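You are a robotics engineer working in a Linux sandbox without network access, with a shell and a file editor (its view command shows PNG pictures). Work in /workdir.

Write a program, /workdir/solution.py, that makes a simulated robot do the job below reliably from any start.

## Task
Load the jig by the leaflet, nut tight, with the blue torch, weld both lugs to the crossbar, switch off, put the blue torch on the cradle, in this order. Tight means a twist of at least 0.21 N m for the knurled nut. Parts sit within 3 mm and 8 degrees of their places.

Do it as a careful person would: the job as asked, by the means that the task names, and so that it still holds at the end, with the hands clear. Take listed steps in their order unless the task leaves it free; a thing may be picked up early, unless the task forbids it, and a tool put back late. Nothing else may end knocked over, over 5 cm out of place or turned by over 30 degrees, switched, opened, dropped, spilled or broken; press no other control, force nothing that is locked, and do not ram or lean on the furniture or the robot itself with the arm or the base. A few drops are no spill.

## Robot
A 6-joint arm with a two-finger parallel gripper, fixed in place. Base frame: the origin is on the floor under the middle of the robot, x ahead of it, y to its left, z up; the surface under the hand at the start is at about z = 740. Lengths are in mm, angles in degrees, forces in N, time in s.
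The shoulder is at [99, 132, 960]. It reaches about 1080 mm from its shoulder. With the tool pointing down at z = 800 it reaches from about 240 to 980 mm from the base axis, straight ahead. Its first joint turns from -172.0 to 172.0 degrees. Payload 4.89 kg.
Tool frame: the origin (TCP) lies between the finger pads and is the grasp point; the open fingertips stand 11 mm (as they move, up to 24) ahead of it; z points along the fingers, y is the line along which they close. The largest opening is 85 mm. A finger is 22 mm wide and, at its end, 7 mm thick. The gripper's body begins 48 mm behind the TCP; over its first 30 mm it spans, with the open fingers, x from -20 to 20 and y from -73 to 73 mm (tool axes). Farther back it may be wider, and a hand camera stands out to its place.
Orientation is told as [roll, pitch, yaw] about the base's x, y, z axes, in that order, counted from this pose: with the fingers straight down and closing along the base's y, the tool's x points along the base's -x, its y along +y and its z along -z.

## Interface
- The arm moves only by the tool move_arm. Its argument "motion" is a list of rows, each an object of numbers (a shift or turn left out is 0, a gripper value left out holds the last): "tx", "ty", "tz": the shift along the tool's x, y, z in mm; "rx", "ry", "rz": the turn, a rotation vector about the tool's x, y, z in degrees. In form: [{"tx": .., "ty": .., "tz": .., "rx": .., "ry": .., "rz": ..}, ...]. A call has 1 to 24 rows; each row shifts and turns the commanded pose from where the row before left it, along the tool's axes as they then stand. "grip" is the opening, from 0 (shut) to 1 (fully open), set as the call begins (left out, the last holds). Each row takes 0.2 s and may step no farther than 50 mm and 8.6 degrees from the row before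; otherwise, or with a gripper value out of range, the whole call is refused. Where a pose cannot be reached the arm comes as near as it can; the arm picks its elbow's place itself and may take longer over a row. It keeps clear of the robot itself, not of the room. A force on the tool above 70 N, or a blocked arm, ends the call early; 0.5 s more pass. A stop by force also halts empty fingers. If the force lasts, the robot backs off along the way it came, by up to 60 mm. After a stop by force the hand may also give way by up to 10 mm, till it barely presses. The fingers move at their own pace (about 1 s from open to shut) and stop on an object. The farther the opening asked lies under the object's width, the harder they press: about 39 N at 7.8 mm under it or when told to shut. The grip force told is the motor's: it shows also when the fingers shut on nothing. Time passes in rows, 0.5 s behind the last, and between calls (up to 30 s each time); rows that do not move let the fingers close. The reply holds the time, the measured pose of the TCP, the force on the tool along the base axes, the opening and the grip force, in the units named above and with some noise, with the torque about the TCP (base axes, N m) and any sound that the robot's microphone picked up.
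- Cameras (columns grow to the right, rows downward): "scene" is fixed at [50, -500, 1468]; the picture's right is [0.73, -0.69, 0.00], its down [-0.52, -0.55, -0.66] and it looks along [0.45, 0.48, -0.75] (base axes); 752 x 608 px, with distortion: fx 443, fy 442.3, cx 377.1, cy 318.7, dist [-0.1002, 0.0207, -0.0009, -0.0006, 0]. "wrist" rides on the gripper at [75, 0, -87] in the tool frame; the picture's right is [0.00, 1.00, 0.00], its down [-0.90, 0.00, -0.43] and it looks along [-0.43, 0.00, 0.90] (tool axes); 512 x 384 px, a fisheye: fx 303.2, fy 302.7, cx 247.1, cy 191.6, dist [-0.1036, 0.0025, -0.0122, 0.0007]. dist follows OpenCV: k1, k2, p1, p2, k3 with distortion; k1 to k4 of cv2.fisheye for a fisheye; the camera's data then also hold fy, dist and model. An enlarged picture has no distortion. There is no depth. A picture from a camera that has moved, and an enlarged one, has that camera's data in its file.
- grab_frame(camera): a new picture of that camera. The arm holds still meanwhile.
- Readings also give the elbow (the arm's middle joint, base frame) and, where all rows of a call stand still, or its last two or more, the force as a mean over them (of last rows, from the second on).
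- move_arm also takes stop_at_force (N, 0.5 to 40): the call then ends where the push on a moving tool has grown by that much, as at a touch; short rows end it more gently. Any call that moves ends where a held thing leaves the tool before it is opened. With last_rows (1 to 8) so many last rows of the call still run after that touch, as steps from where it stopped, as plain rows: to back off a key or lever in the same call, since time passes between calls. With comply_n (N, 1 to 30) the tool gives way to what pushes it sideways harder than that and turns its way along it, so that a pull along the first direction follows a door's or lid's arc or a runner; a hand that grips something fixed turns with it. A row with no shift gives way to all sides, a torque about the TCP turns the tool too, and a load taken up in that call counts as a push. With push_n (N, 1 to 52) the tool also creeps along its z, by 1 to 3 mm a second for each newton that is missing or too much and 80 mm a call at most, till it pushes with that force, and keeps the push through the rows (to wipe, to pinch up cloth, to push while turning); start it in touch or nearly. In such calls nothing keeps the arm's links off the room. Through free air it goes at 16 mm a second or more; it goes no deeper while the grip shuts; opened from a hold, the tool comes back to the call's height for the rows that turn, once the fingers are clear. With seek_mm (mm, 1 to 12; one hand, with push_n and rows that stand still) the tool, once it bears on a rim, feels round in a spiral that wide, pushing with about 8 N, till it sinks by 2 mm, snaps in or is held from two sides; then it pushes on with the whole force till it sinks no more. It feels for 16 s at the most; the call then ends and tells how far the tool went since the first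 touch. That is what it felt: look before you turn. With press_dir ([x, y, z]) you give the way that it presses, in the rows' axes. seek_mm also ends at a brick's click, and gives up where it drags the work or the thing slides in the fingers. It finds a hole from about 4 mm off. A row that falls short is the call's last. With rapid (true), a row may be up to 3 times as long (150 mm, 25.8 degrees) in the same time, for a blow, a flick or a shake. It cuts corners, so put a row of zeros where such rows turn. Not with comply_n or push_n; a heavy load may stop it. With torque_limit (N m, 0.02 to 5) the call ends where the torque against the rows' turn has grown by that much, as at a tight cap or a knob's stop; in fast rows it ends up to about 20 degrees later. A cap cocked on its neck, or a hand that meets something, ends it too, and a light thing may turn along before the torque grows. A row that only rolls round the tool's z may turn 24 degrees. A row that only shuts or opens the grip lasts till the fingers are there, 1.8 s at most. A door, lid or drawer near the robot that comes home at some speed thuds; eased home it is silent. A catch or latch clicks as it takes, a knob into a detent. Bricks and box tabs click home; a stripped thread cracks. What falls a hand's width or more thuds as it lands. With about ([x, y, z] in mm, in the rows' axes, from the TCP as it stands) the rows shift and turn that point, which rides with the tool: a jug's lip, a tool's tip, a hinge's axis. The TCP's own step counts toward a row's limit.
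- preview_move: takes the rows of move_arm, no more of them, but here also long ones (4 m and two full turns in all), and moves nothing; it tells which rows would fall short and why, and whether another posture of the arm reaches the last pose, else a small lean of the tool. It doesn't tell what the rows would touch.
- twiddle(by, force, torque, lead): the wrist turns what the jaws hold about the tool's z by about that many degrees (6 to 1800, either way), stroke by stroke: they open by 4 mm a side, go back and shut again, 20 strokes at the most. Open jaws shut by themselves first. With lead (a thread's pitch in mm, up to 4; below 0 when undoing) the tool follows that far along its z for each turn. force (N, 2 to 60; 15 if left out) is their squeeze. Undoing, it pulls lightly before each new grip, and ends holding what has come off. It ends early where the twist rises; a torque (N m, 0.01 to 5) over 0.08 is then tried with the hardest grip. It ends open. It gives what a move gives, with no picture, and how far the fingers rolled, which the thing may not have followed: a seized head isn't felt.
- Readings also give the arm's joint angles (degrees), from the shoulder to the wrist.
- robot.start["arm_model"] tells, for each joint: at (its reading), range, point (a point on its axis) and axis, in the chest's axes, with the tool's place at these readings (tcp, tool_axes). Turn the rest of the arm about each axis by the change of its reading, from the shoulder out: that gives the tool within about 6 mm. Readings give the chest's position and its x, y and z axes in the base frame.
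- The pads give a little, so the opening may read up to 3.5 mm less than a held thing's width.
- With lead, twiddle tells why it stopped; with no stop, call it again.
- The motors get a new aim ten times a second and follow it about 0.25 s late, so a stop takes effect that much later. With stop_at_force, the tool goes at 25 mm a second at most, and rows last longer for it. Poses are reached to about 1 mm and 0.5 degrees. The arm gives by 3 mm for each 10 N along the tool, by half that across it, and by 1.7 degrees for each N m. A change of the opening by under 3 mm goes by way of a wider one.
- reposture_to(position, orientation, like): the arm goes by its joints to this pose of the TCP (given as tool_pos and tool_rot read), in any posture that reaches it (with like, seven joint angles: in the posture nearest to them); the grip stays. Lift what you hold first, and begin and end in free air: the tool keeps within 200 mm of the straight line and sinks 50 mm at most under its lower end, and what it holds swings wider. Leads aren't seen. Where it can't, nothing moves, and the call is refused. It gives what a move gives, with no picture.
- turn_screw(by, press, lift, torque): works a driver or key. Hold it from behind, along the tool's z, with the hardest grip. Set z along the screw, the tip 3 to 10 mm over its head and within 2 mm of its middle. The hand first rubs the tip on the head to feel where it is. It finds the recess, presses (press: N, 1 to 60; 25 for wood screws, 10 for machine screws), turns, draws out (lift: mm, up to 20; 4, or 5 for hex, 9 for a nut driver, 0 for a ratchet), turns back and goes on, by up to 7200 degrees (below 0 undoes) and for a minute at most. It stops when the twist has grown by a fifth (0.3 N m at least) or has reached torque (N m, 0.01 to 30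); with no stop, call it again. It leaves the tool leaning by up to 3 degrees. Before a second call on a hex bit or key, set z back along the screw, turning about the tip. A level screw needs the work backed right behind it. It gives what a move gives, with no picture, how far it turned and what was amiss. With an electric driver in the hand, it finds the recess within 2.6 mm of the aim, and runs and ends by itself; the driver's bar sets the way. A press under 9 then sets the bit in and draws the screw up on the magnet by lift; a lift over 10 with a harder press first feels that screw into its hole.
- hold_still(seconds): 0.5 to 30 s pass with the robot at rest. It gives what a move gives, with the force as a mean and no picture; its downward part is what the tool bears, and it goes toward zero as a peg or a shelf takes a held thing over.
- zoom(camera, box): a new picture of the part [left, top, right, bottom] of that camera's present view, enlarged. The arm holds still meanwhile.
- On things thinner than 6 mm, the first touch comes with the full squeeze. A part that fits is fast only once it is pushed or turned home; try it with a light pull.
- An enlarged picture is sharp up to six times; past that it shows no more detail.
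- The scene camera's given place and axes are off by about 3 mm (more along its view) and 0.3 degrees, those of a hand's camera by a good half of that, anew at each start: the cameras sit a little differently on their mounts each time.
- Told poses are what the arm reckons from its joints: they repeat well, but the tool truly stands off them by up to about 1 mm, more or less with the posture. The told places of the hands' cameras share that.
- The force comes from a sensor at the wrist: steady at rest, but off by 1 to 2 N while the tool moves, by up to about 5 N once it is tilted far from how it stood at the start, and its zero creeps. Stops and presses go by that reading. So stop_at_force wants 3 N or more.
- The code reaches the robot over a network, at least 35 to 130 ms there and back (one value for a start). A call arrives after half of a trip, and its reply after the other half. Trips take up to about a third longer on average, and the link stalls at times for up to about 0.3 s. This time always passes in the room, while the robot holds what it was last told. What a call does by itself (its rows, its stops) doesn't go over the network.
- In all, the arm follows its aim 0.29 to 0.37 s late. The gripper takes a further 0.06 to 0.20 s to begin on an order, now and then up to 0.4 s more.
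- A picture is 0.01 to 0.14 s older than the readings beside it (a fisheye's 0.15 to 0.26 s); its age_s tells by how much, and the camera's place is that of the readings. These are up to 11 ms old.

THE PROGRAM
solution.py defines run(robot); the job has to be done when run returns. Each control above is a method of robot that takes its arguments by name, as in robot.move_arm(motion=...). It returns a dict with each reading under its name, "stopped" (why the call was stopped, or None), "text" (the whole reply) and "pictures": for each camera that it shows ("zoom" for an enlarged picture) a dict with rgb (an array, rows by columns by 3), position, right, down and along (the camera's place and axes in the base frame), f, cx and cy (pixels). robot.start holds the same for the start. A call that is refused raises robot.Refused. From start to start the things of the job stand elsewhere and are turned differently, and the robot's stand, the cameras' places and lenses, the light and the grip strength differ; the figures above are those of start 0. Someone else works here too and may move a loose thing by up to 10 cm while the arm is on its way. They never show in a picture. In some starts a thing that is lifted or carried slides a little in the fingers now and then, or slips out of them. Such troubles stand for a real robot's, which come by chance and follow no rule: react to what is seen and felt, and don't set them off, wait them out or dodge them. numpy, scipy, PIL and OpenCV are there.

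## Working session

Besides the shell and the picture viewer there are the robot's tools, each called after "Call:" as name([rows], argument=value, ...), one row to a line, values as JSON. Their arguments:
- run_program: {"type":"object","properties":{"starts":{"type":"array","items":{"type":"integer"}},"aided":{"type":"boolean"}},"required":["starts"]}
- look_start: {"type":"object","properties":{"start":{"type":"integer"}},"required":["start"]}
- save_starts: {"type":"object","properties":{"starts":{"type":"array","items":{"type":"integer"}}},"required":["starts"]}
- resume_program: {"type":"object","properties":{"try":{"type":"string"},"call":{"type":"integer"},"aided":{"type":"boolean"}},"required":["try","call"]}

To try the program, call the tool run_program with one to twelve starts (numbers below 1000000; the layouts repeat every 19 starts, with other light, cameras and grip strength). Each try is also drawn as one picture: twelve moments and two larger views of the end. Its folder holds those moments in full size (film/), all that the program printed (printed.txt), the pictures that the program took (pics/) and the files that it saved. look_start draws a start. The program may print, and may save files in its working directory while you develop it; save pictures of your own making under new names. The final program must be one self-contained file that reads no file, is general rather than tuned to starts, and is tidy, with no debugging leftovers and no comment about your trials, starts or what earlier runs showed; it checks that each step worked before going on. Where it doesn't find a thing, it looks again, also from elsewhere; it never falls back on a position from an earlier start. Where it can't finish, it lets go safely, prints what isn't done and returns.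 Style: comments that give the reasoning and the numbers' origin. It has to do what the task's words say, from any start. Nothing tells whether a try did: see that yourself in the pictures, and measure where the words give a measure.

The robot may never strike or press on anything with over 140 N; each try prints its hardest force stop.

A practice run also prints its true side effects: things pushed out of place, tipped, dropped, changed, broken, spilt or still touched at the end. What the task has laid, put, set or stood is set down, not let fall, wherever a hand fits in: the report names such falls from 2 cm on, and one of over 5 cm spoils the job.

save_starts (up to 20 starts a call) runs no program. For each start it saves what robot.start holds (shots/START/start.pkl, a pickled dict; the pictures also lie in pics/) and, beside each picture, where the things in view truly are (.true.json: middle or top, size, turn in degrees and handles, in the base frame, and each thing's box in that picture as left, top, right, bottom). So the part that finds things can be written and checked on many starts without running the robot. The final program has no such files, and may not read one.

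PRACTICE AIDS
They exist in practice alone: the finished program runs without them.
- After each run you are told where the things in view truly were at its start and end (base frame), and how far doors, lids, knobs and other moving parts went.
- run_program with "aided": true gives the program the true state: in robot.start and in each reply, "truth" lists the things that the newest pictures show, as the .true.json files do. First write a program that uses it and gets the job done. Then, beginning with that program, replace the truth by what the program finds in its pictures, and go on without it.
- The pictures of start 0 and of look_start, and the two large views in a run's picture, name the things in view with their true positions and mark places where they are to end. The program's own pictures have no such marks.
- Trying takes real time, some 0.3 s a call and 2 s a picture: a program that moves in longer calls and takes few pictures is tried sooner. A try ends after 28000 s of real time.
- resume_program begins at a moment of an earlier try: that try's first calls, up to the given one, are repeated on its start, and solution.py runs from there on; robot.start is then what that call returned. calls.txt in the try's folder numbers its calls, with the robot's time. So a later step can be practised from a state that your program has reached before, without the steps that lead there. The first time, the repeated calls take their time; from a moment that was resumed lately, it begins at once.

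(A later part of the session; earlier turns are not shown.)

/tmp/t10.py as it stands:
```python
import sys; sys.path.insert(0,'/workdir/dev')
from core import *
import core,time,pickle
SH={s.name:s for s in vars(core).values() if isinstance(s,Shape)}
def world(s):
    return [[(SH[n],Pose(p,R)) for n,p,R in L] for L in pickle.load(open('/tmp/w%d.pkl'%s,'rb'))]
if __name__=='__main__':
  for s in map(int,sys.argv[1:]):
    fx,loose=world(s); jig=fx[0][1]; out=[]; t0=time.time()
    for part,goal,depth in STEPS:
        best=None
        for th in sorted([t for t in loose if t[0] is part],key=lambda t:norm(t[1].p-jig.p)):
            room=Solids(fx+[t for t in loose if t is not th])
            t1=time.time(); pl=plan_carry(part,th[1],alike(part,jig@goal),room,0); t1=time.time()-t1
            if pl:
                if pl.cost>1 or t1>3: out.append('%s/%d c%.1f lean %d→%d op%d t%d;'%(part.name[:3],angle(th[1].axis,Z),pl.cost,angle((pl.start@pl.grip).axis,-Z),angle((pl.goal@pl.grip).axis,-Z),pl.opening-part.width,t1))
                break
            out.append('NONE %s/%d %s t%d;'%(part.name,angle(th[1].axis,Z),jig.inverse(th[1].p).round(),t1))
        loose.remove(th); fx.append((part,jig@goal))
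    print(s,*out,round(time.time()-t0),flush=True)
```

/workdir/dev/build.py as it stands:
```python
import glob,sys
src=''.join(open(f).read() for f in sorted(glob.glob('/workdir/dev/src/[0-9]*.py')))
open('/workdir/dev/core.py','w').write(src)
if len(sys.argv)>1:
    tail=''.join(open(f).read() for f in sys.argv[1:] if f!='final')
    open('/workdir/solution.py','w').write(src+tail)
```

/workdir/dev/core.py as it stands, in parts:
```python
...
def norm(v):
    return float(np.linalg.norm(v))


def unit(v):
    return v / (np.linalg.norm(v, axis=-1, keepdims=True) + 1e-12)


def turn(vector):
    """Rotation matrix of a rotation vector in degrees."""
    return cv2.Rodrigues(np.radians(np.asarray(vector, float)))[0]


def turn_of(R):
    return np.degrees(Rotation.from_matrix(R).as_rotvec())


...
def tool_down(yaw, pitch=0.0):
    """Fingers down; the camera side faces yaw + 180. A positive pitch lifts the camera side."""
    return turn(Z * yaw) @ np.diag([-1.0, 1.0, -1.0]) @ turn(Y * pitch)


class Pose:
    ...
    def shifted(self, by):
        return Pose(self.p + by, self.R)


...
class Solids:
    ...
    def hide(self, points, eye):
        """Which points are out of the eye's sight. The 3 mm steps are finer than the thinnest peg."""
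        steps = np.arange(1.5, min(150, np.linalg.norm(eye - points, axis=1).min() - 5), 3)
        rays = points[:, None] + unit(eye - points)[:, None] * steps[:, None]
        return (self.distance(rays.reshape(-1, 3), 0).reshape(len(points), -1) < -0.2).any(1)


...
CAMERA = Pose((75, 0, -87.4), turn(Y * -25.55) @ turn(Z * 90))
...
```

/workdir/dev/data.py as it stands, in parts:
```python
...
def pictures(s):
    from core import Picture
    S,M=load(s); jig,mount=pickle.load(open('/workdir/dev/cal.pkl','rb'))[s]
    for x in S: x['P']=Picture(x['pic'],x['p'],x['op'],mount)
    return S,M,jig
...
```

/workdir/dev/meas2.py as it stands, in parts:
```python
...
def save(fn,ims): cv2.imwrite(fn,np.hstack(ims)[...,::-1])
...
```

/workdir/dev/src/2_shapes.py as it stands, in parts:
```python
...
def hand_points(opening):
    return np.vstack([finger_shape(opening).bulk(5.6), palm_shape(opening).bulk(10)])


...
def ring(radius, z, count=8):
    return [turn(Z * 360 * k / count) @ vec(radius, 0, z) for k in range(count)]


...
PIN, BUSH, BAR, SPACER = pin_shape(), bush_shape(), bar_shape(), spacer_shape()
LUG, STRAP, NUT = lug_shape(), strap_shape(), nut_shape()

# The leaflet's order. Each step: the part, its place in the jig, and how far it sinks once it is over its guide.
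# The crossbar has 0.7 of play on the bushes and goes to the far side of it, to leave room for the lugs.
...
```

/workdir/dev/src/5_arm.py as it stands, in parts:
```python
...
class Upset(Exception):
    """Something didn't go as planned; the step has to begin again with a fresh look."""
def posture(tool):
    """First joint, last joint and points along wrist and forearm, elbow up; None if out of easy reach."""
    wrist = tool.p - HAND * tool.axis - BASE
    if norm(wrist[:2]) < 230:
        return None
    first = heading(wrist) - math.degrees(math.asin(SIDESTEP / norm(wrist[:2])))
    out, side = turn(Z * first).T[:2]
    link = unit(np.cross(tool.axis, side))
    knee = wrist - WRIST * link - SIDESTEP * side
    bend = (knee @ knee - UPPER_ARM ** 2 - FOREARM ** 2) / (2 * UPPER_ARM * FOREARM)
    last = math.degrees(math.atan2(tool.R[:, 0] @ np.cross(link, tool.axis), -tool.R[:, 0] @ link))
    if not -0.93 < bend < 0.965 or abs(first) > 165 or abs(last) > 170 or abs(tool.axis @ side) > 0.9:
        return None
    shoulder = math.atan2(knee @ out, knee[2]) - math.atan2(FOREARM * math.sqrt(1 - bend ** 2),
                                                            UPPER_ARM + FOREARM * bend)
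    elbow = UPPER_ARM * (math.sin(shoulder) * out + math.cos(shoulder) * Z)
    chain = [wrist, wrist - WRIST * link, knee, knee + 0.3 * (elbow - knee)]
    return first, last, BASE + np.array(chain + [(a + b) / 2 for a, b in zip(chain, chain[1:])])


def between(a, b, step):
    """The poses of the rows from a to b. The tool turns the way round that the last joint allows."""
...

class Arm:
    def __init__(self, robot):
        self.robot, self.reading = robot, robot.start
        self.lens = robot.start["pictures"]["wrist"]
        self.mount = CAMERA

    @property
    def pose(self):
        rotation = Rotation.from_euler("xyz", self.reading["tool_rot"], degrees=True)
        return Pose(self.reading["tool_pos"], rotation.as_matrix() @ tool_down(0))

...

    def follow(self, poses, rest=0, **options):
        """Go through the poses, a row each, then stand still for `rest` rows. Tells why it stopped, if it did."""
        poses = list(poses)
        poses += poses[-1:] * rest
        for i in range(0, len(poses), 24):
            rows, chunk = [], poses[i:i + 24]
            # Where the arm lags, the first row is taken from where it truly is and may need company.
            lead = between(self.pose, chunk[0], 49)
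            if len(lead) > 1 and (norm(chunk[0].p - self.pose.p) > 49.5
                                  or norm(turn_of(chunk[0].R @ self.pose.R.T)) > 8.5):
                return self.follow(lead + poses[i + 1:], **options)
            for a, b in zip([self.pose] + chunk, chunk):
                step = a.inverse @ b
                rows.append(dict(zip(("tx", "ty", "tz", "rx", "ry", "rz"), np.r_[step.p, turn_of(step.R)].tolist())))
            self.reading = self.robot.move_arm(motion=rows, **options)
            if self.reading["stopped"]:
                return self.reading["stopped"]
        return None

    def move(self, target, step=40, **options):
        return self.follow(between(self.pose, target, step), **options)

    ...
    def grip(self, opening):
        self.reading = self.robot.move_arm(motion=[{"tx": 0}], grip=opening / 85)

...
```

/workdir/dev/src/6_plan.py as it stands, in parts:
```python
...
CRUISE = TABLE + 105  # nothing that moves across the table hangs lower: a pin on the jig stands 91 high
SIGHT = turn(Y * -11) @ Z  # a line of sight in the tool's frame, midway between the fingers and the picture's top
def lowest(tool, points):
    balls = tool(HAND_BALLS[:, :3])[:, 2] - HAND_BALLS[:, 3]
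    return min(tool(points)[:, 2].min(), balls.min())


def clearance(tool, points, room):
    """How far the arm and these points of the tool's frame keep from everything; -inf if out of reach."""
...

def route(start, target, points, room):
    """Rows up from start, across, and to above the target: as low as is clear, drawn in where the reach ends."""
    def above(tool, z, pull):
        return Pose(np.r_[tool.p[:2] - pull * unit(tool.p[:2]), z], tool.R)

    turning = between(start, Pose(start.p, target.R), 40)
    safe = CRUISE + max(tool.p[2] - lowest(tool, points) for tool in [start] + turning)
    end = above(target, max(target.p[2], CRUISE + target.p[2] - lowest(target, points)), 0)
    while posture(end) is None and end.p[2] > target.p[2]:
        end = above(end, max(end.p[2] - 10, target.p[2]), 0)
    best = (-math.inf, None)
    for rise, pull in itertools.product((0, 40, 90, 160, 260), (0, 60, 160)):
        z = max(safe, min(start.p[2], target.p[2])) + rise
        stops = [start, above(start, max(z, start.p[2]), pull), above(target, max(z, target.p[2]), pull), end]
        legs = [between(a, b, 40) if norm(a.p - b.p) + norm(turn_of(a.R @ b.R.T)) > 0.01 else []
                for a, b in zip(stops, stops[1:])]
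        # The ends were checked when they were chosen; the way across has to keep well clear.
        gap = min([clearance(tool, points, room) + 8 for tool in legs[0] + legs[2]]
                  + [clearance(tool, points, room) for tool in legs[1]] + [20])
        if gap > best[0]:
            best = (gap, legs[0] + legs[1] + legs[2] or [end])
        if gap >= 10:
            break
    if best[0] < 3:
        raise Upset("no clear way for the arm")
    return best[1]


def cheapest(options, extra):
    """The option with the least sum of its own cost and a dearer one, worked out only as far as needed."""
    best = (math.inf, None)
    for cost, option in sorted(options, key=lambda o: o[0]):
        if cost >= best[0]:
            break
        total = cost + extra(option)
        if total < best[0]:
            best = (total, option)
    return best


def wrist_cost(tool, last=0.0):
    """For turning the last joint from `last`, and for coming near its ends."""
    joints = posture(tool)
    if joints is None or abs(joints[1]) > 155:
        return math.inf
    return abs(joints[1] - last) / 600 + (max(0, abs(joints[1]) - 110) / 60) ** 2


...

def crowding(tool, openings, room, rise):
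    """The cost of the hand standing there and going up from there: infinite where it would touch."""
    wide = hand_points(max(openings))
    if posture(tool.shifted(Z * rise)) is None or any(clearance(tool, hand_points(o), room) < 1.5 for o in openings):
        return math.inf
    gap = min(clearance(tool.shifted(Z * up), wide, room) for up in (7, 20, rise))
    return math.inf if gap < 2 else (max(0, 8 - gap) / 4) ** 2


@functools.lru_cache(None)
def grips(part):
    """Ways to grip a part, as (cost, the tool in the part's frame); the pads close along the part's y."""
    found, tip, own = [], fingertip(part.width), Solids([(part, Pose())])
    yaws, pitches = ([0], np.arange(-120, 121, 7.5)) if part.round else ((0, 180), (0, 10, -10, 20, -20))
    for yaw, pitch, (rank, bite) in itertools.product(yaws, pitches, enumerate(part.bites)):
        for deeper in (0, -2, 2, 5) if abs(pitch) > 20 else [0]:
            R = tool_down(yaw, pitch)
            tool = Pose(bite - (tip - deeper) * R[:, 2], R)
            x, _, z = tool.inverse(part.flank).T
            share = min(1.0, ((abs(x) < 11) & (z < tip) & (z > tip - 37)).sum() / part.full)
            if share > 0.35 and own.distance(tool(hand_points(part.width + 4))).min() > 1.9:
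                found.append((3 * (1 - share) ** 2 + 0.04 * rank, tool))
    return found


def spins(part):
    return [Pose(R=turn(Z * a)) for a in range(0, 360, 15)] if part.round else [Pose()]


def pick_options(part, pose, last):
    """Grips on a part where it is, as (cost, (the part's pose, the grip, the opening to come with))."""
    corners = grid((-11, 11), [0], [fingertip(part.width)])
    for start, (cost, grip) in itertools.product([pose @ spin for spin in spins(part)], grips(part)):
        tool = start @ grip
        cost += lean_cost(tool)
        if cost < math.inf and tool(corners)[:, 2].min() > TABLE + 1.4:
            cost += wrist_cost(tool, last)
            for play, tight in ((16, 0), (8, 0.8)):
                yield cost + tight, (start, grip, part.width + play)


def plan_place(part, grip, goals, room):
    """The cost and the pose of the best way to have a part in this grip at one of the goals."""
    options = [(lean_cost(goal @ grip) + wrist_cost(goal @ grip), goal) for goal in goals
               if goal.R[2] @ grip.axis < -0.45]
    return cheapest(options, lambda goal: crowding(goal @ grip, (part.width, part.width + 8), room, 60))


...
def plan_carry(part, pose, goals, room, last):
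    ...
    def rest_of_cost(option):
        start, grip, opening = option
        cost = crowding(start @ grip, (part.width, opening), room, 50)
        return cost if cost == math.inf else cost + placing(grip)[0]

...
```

```bash
cd /workdir; grep -E "twiddle|nut " runs/005_start4/printed.txt | cut -c1-520; grep -E "bush|bar" runs/004_start4/printed.txt | cut -c1-300; ls runs/006_start4/pics/*.png
```

```text
nut down t 340.7 [960.5, -157.0, 766.0] [-0.4, 0.1, -10.2] F [0.1, -0.1, -0.1] T [0.0, 0.03, 0.02] op 45.6 0.0 STOP:  []
nut shut t 342.6 [960.5, -157.0, 766.2] [-0.4, 0.1, -10.2] F [0.0, -0.1, -0.1] T [0.01, 0.01, 0.01] op 30.0 20.2 STOP:  []
nut up t 344.6 [956.6, -156.2, 889.9] [0.2, -0.3, -10.2] F [0.2, -0.4, -1.0] T [0.06, 0.04, 0.01] op 30.0 19.7 STOP:  ['out of reach, approached as far as the arm can: row 7 (row 7: joint 3 at its end (1 is at the shoulder); short by 10.0 m']
nut on t 353.9 [571.5, -348.2, 850.5] [0.0, 0.4, -45.1] F [-0.1, -0.1, -0.2] T [0.01, 0.01, 0.0] op 30.0 19.8 STOP:  []
twiddle t 419.6 [571.5, -347.8, 848.2] [0.1, 0.2, 164.8] F [-0.1, 0.2, -0.1] T [-0.03, -0.02, -0.01] op 44.8 0.1 STOP:  ['fingers rolled: 1050.0', 'strokes: 7']
twiddle t 482.0 [571.3, -347.2, 845.9] [0.7, -0.4, 164.9] F [0.0, -0.1, -0.3] T [0.0, 0.03, -0.01] op 44.8 0.1 STOP:  ['fingers rolled: 900.0', 'strokes: 6']
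twiddle t 531.1 [571.9, -347.7, 845.3] [-0.1, -0.7, -159.6] F [0.1, 0.0, -0.5] T [-0.02, 0.05, 0.01] op 44.4 0.2 STOP: the twist at the wrist rose to the torque asked for ['fingers rolled: 500.0', 'strokes: 5', 'stopped: the twist at the wrist rose to the torque asked for']
bush1 down t 64.9 [822.1, -141.1, 800.8] [0.1, 0.0, -45.1] F [0.4, 0.1, 0.2] T [-0.03, 0.06, 0.01] op 35.2 0.0 STOP: None []
bush1 shut t 66.3 [821.9, -141.0, 800.7] [-0.2, 0.3, -45.1] F [0.9, -0.3, 0.7] T [0.05, 0.08, 0.0] op 18.8 20.2 STOP: None ['mean force: [0.53, -0.08, 0.51]']
bush1 up t 70.5 [822.0, -141.1, 929.5] [0.1, 0.0, -45.1] F [0.3, -0.3, -0.9] T [0.03, 0.05, -0.01] op 18.8 19.8 STOP: None ['mean force: [0.29, -0.49, -1.16]']
bush1 over t 75.7 [483.6, -314.6, 871.2] [0.1, -0.1, -45.1] F [0.3, -0.6, -0.7] T [0.07, 0.05, 0.0] op 18.8 20.1 STOP: None []
bush1 in 1.8 t 81.3 [484.2, -315.2, 810.8] [0.1, -0.1, -44.6] F [0.4, -0.1, 0.3] T [0.02, 0.04, 0.01] op 18.8 20.3 STOP: stopped in row 24: the force on the tool changed by as much as was asked; the commanded pose now lies on the row's line, as far along as the tool got ["stopped in row 24: the forc
bush1 open t 82.3 [484.0, -315.1, 810.7] [0.1, -0.1, -44.6] F [0.4, 0.1, -0.2] T [-0.02, 0.05, -0.01] op 29.2 0.0 STOP: None ['mean force: [0.35, 0.03, -0.07]']
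bush2 down t 93.8 [865.2, -216.9, 800.7] [0.0, 0.0, -44.7] F [0.0, -0.2, -0.4] T [0.01, 0.0, 0.02] op 35.2 0.0 STOP: None []
bush2 shut t 95.1 [865.2, -217.0, 800.9] [0.0, 0.0, -44.8] F [-0.2, -0.5, 0.1] T [0.04, -0.04, 0.02] op 18.8 19.1 STOP: None ['mean force: [0.08, -0.39, -0.17]']
bush2 up t 99.3 [865.3, -216.9, 930.3] [0.0, 0.0, -45.2] F [0.1, 0.3, -1.4] T [-0.07, -0.01, -0.01] op 18.8 19.9 STOP: None ['mean force: [0.24, 0.26, -1.01]']
bush2 over t 104.3 [604.7, -434.7, 871.0] [-0.2, 0.2, -44.7] F [0.6, -0.5, -1.1] T [0.03, 0.05, 0.0] op 18.8 20.1 STOP: None []
bush2 in 15.4 t 108.9 [605.2, -434.8, 824.4] [-0.1, -0.2, -44.8] F [0.2, 0.1, 0.1] T [0.0, -0.01, -0.01] op 18.8 19.6 STOP: stopped in row 20: the force on the tool changed by as much as was asked; the commanded pose now lies on the row's line, as far along as the tool got ["stopped in row 20: the f
bush2 seek 11.5 t 126.2 [605.1, -431.6, 820.5] [-0.7, 0.0, -46.2] F [-3.6, -3.4, 5.8] T [-0.18, 0.28, -0.02] op 18.4 20.0 STOP: None ['mean force: [0.48, -0.28, 6.84]', 'the tool went since the first touch: [0.1, 3.3, -3.7]']
bush2 push 10.5 t 129.8 [605.3, -434.2, 819.5] [0.5, -0.2, -46.2] F [-0.9, -2.0, 9.3] T [-0.01, 0.12, -0.01] op 18.4 19.4 STOP: None ['mean force: [-1.05, -2.61, 8.89]']
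bush2 open t 131.9 [605.2, -434.2, 819.6] [0.5, -0.2, -46.2] F [-0.1, -0.1, -0.5] T [0.0, -0.02, 0.0] op 28.8 0.1 STOP: None ['mean force: [0.09, -0.26, -0.32]']
bar down t 142.2 [655.0, -282.9, 775.1] [0.0, 0.3, -39.7] F [0.4, -0.4, -0.7] T [0.04, 0.06, 0.01] op 56.0 0.1 STOP: None []
bar shut t 143.5 [655.1, -282.7, 775.2] [-0.1, 0.2, -39.7] F [0.0, -0.3, -0.3] T [0.01, -0.07, 0.0] op 40.0 19.7 STOP: None ['mean force: [0.63, -0.22, -0.25]']
bar up t 147.8 [655.3, -282.9, 929.6] [0.0, -0.1, -39.7] F [0.2, -0.2, -5.8] T [0.11, 0.15, -0.02] op 40.0 20.0 STOP: None ['mean force: [0.41, -0.38, -5.54]']
bar over t 151.5 [524.1, -355.3, 857.8] [0.1, 0.2, -44.5] F [0.6, -0.2, -5.1] T [0.12, 0.18, 0.0] op 40.0 19.7 STOP: None []
bar in 1.1 t 157.2 [524.2, -355.3, 797.1] [0.0, -0.2, -45.0] F [0.3, 0.0, -2.5] T [0.14, 0.23, 0.04] op 40.0 20.2 STOP: stopped in row 24: the force on the tool changed by as much as was asked; the commanded pose now lies on the row's line, as far along as the tool got ["stopped in row 24: the force
bar open t 158.2 [524.1, -355.3, 797.2] [0.1, -0.3, -45.0] F [0.3, 0.0, -0.7] T [-0.02, 0.04, 0.0] op 49.6 0.1 STOP: None ['mean force: [0.53, -0.11, -1.18]']
runs/006_start4/pics/266_scene.png
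runs/006_start4/pics/269_zoom.png
runs/006_start4/pics/272_zoom.png
runs/006_start4/pics/274_zoom.png
runs/006_start4/pics/277_zoom.png
runs/006_start4/pics/278_zoom.png
runs/006_start4/pics/282_zoom.png
runs/006_start4/pics/285_zoom.png
runs/006_start4/pics/286_zoom.png
runs/006_start4/pics/289_zoom.png
runs/006_start4/pics/292_zoom.png
runs/006_start4/pics/301_scene.png
runs/006_start4/pics/304_zoom.png
runs/006_start4/pics/305_zoom.png
runs/006_start4/pics/306_zoom.png
```

```bash
cd /workdir; python3 - <<'E'
from PIL import Image
import sys; sys.path.insert(0,'dev')
from viz import *; from data import *
S,M,jig=pictures(23)
W=Image.new('RGB',(1500,760))
d='runs/006_start4/pics/'
for k,f in enumerate(['266_scene','301_scene']):
    i=Image.open(d+f+'.png'); W.paste(i.crop((376,150,752,530)),(376*k,0))
for k,f in enumerate(['269_zoom','272_zoom']):
    W.paste(Image.open(d+f+'.png').resize((374,374)),(752+374*k,0))
for k,f in enumerate(['282_zoom','292_zoom','304_zoom','305_zoom']):
    W.paste(Image.open(d+f+'.png').resize((374,374)),(374*k,384))
W.save('/tmp/a.png')
E
```

```text
(no output)
```

View /tmp/a.png

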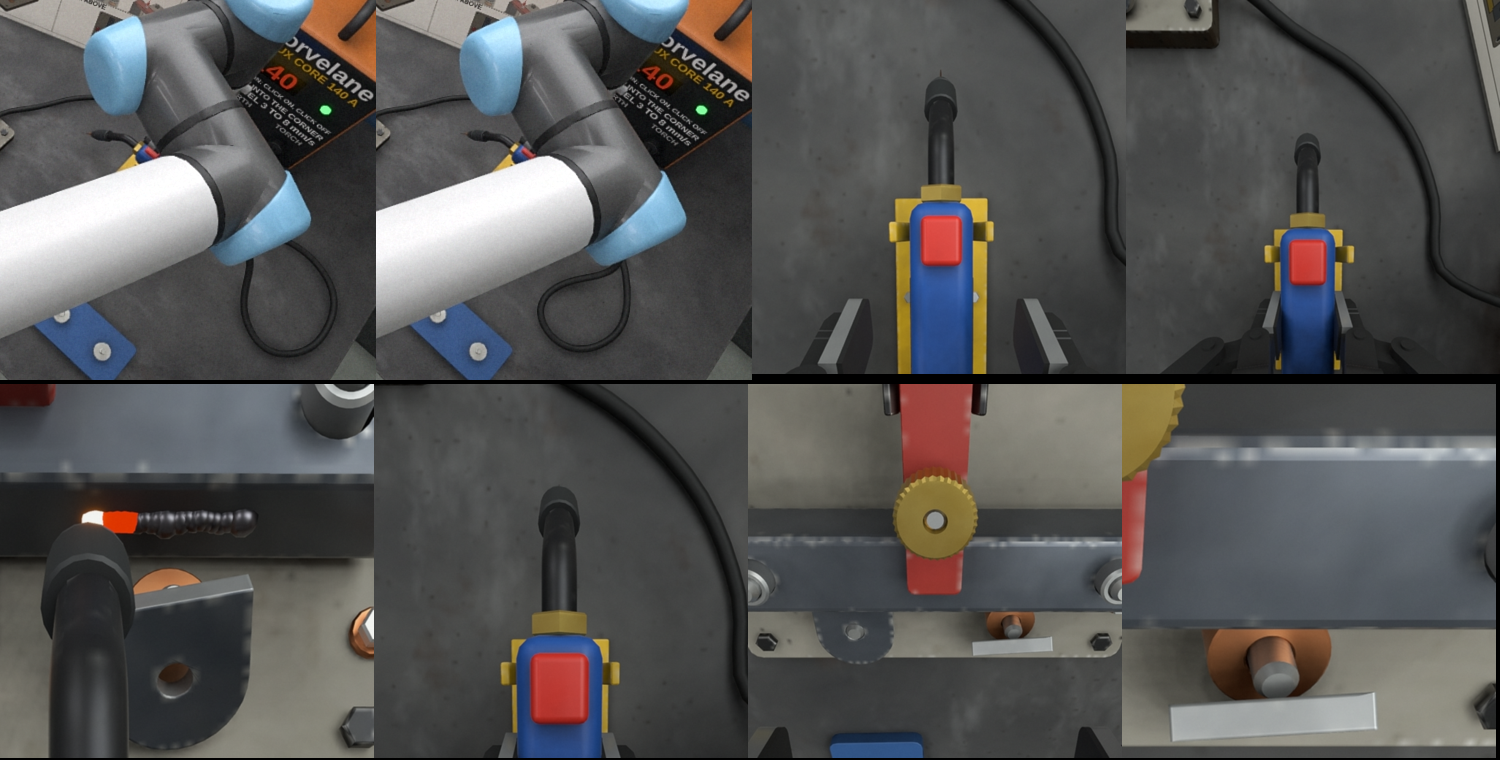

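```bash
cd /workdir; python3 - <<'E'
p='dev/src/5_arm.py'; s=open(p).read()
s=s.replace("-0.93 < bend < 0.965","-0.93 < bend < 0.993")
i=s.index('    def follow(self'); j=s.index('    def move(self')
s=s[:i]+'''    def follow(self, poses, rest=0, about=(0, 0, 0), **options):
        """Go through the poses, a row each, then stand still for `rest` rows. Tells why it stopped, if it did."""
        poses = list(poses) + list(poses[-1:]) * rest
        while poses:
            # A call begins where the arm truly is, which may be a little short of the last row.
            if not one_row(self.pose, poses[0]):
                poses[:1] = between(self.pose, poses[0], 40)
            rows = []
            for a, b in zip([self.pose] + poses, poses[:24]):
                step = a.inverse @ b
                rows.append(dict(zip(("tx", "ty", "tz", "rx", "ry", "rz"), np.r_[step.p, turn_of(step.R)].tolist())))
            self.reading = self.robot.move_arm(motion=rows, **options)
            if self.reading["stopped"]:
                return self.reading["stopped"]
            del poses[:24]
        return None

'''.replace("about=(0, 0, 0), ","")+s[j:]
s=s.replace('''class Arm:''','''def one_row(a, b):
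    return norm(b.p - a.p) < 49.5 and norm(turn_of(b.R @ a.R.T)) < 8.5


class Arm:''')
open(p,'w').write(s)

p='dev/src/6_plan.py'; s=open(p).read()
i=s.index('def route('); j=s.index('def cheapest(')
s=s[:i]+'''def way_out(tool, points, room):
    """The least gap on the way from a pose up to cruising height, and its end.

    Straight up is best; beside tall things and at the end of the arm's reach a slanting way is taken.
    """
    rise, best = CRUISE - lowest(tool, points), (-math.inf, tool)
    if rise < 2:
        return 20, tool
    for slant in [Z] + ring(0.5, 1) + ring(1.2, 1):
        top = tool.shifted(rise * slant)
        gap = posture(top) and min(clearance(pose, points, room) for pose in between(tool, top, 12)[::-1])
        if gap and gap > best[0] + 2:
            best = (gap, top)
        if best[0] > 4:
            break
    return best


def route(start, target, points, room):
    """Rows from start across to the target: as low as is clear, and drawn in where the reach ends."""
    def above(tool, z, pull):
        return Pose(np.r_[tool.p[:2] - pull * unit(tool.p[:2]), max(z, tool.p[2])], tool.R)

    turning = between(start, Pose(start.p, target.R), 40)
    safe = CRUISE + max(tool.p[2] - lowest(tool, points) for tool in [start] + turning)
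    best = (-math.inf, None)
    for rise, pull in itertools.product((0, 40, 90, 160, 260), (0, 60, 160)):
        z = max(safe, min(start.p[2], target.p[2])) + rise
        stops = [start, above(start, z, pull), above(target, z, pull), target]
        legs = [between(a, b, 40) if norm(a.p - b.p) + norm(turn_of(a.R @ b.R.T)) > 1 else []
                for a, b in zip(stops, stops[1:])]
        # The ends were checked when they were chosen; the way across has to keep well clear.
        gap = min([clearance(tool, points, room) + 8 for tool in legs[0] + legs[2] + legs[1][-1:]]
                  + [clearance(tool, points, room) for tool in legs[1][:-1]] + [20])
        if gap > best[0]:
            best = (gap, (legs[0] + legs[1] + legs[2])[:-1] + [target])
        if gap >= 10:
            break
    if best[0] < 3:
        raise Upset("no clear way for the arm")
    return best[1]


'''+s[j:]
i=s.index('def crowding('); j=s.index('@functools.lru_cache(None)\ndef grips')
s=s[:i]+'''def crowding(tool, openings, room, rise):
    """The cost of the hand standing there, going straight up by `rise` and on from there: infinite if it touches."""
    wide = hand_points(max(openings))
    if any(clearance(tool, hand_points(opening), room) < 1.5 for opening in openings):
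        return math.inf
    gap = min(clearance(tool.shifted(Z * up), wide, room) for up in np.linspace(7, rise, 4))
    if gap >= 2:
        gap = min(gap, way_out(tool.shifted(Z * rise), wide, room)[0])
    return math.inf if gap < 2 else (max(0, 8 - gap) / 4) ** 2


def headroom(part, grip, pose):
    """How far the hand has to rise from this grip to be clear of the part."""
    return pose(part.body)[:, 2].max() + 8 - (pose @ grip)(hand_points(part.width + 8))[:, 2].min()


def viewpoint(point, yaw, pitch, distance, side=0):
    """The tool's pose from which the camera sees a point from that far, and `side` degrees from straight ahead."""
    R = tool_down(yaw, pitch)
    return Pose(point - distance * R @ turn(X * side) @ SIGHT - R @ CAMERA.p, R)


def stereo_views(points, distance, room, last):
    """Two poses from which the camera sees these points from 32 degrees apart, with little in between."""
    def blocking(pair):
        if min(clearance(tool, hand_points(85), room) for tool in pair) < 12:
            return math.inf
        return 3 * sum(room.hide(points, (tool @ CAMERA).p).mean() for tool in pair)

    centre, options = (points.min(0) + points.max(0)) / 2, []
    for yaw, pitch in itertools.product(range(0, 360, 30), (-5, 10, -20, -35)):
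        pair = [viewpoint(centre, yaw, pitch, distance, side) for side in (16, -16)]
        options.append((sum(wrist_cost(tool, last) for tool in pair) + abs(pitch + 5) / 100, pair))
    pair = cheapest(options, blocking)[1]
    if pair is None:
        raise Upset("no place to look from")
    return pair


'''+s[j:]
s=s.replace("crowding(goal @ grip, (part.width, part.width + 8), room, 60))","crowding(goal @ grip, openings, room, headroom(part, grip, goal)))")
s=s.replace('''               if goal.R[2] @ grip.axis < -0.45]
''','''               if goal.R[2] @ grip.axis < -0.45]
    openings = (part.width, part.width + 8)
''')
s=s.replace("crowding(start @ grip, (part.width, opening), room, 50)","crowding(start @ grip, (part.width, opening), room, headroom(part, grip, start))")
open(p,'w').write(s)

p='dev/src/2_shapes.py'; s=open(p).read()
i=s.index("# The leaflet's order.")
s=s[:i]+'''PARTS = (BAR, STRAP, LUG, NUT, SPACER, PIN, BUSH)

# The leaflet's order. Each step: the part, its place in the jig, and how far it sinks once it is over its guide.
# The crossbar has 0.7 of play on the bushes and goes to the far side of it, to leave room for the lugs.
# The nut's place is where its thread meets the stud's.
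Step = collections.namedtuple("Step", "part place depth")
STEPS = ([Step(PIN, Pose((u, 0, 23)), 14.5) for u in (-85, 85)]
         + [Step(BUSH, Pose((u, 0, 31)), 55) for u in (-85, 85)]
         + [Step(BAR, Pose((0, 0.3, 26)), 55)]
         + [Step(SPACER, Pose((u, -43.3, 10)), 30) for u in (-45, 45)]
         + [Step(LUG, Pose((u, -43.3, 24), turn(Z * -90)), 10) for u in (-45, 45)]
         + [Step(STRAP, Pose((0, 38, 51), turn(Z * 90)), 30)]
         + [Step(NUT, Pose((0, 38, 72)), 12)])
'''
open(p,'w').write(s)
E
python3 dev/build.py; export OMP_NUM_THREADS=1; (timeout 550 python3 /tmp/t10.py 19 21 22 23 24 28  > /tmp/o1 2>&1 &  timeout 550 python3 /tmp/t10.py  32 33 34 35 36  > /tmp/o2 2>&1; wait); cat /tmp/o1 /tmp/o2 | sed 's/lug[^;]*;//g'
```

```text
19 bus/89 c3.2 lean 30→59 op16 t2;   nut/49 c1.1 lean 12→37 op16 t1; 8
21   5
22 bus/89 c3.3 lean 44→44 op16 t3;   8
23   4
24 NONE pin/99 [-16. 531.  -4.] t1;   6
28 bus/89 c3.2 lean 30→59 op16 t1;   6
32   6
33 NONE pin/98 [193.  71.  -4.] t1; NONE pin/98 [193.  71.  -4.] t1;   7
34 bus/89 c3.1 lean 44→45 op16 t4;   9
35   6
36   5
```

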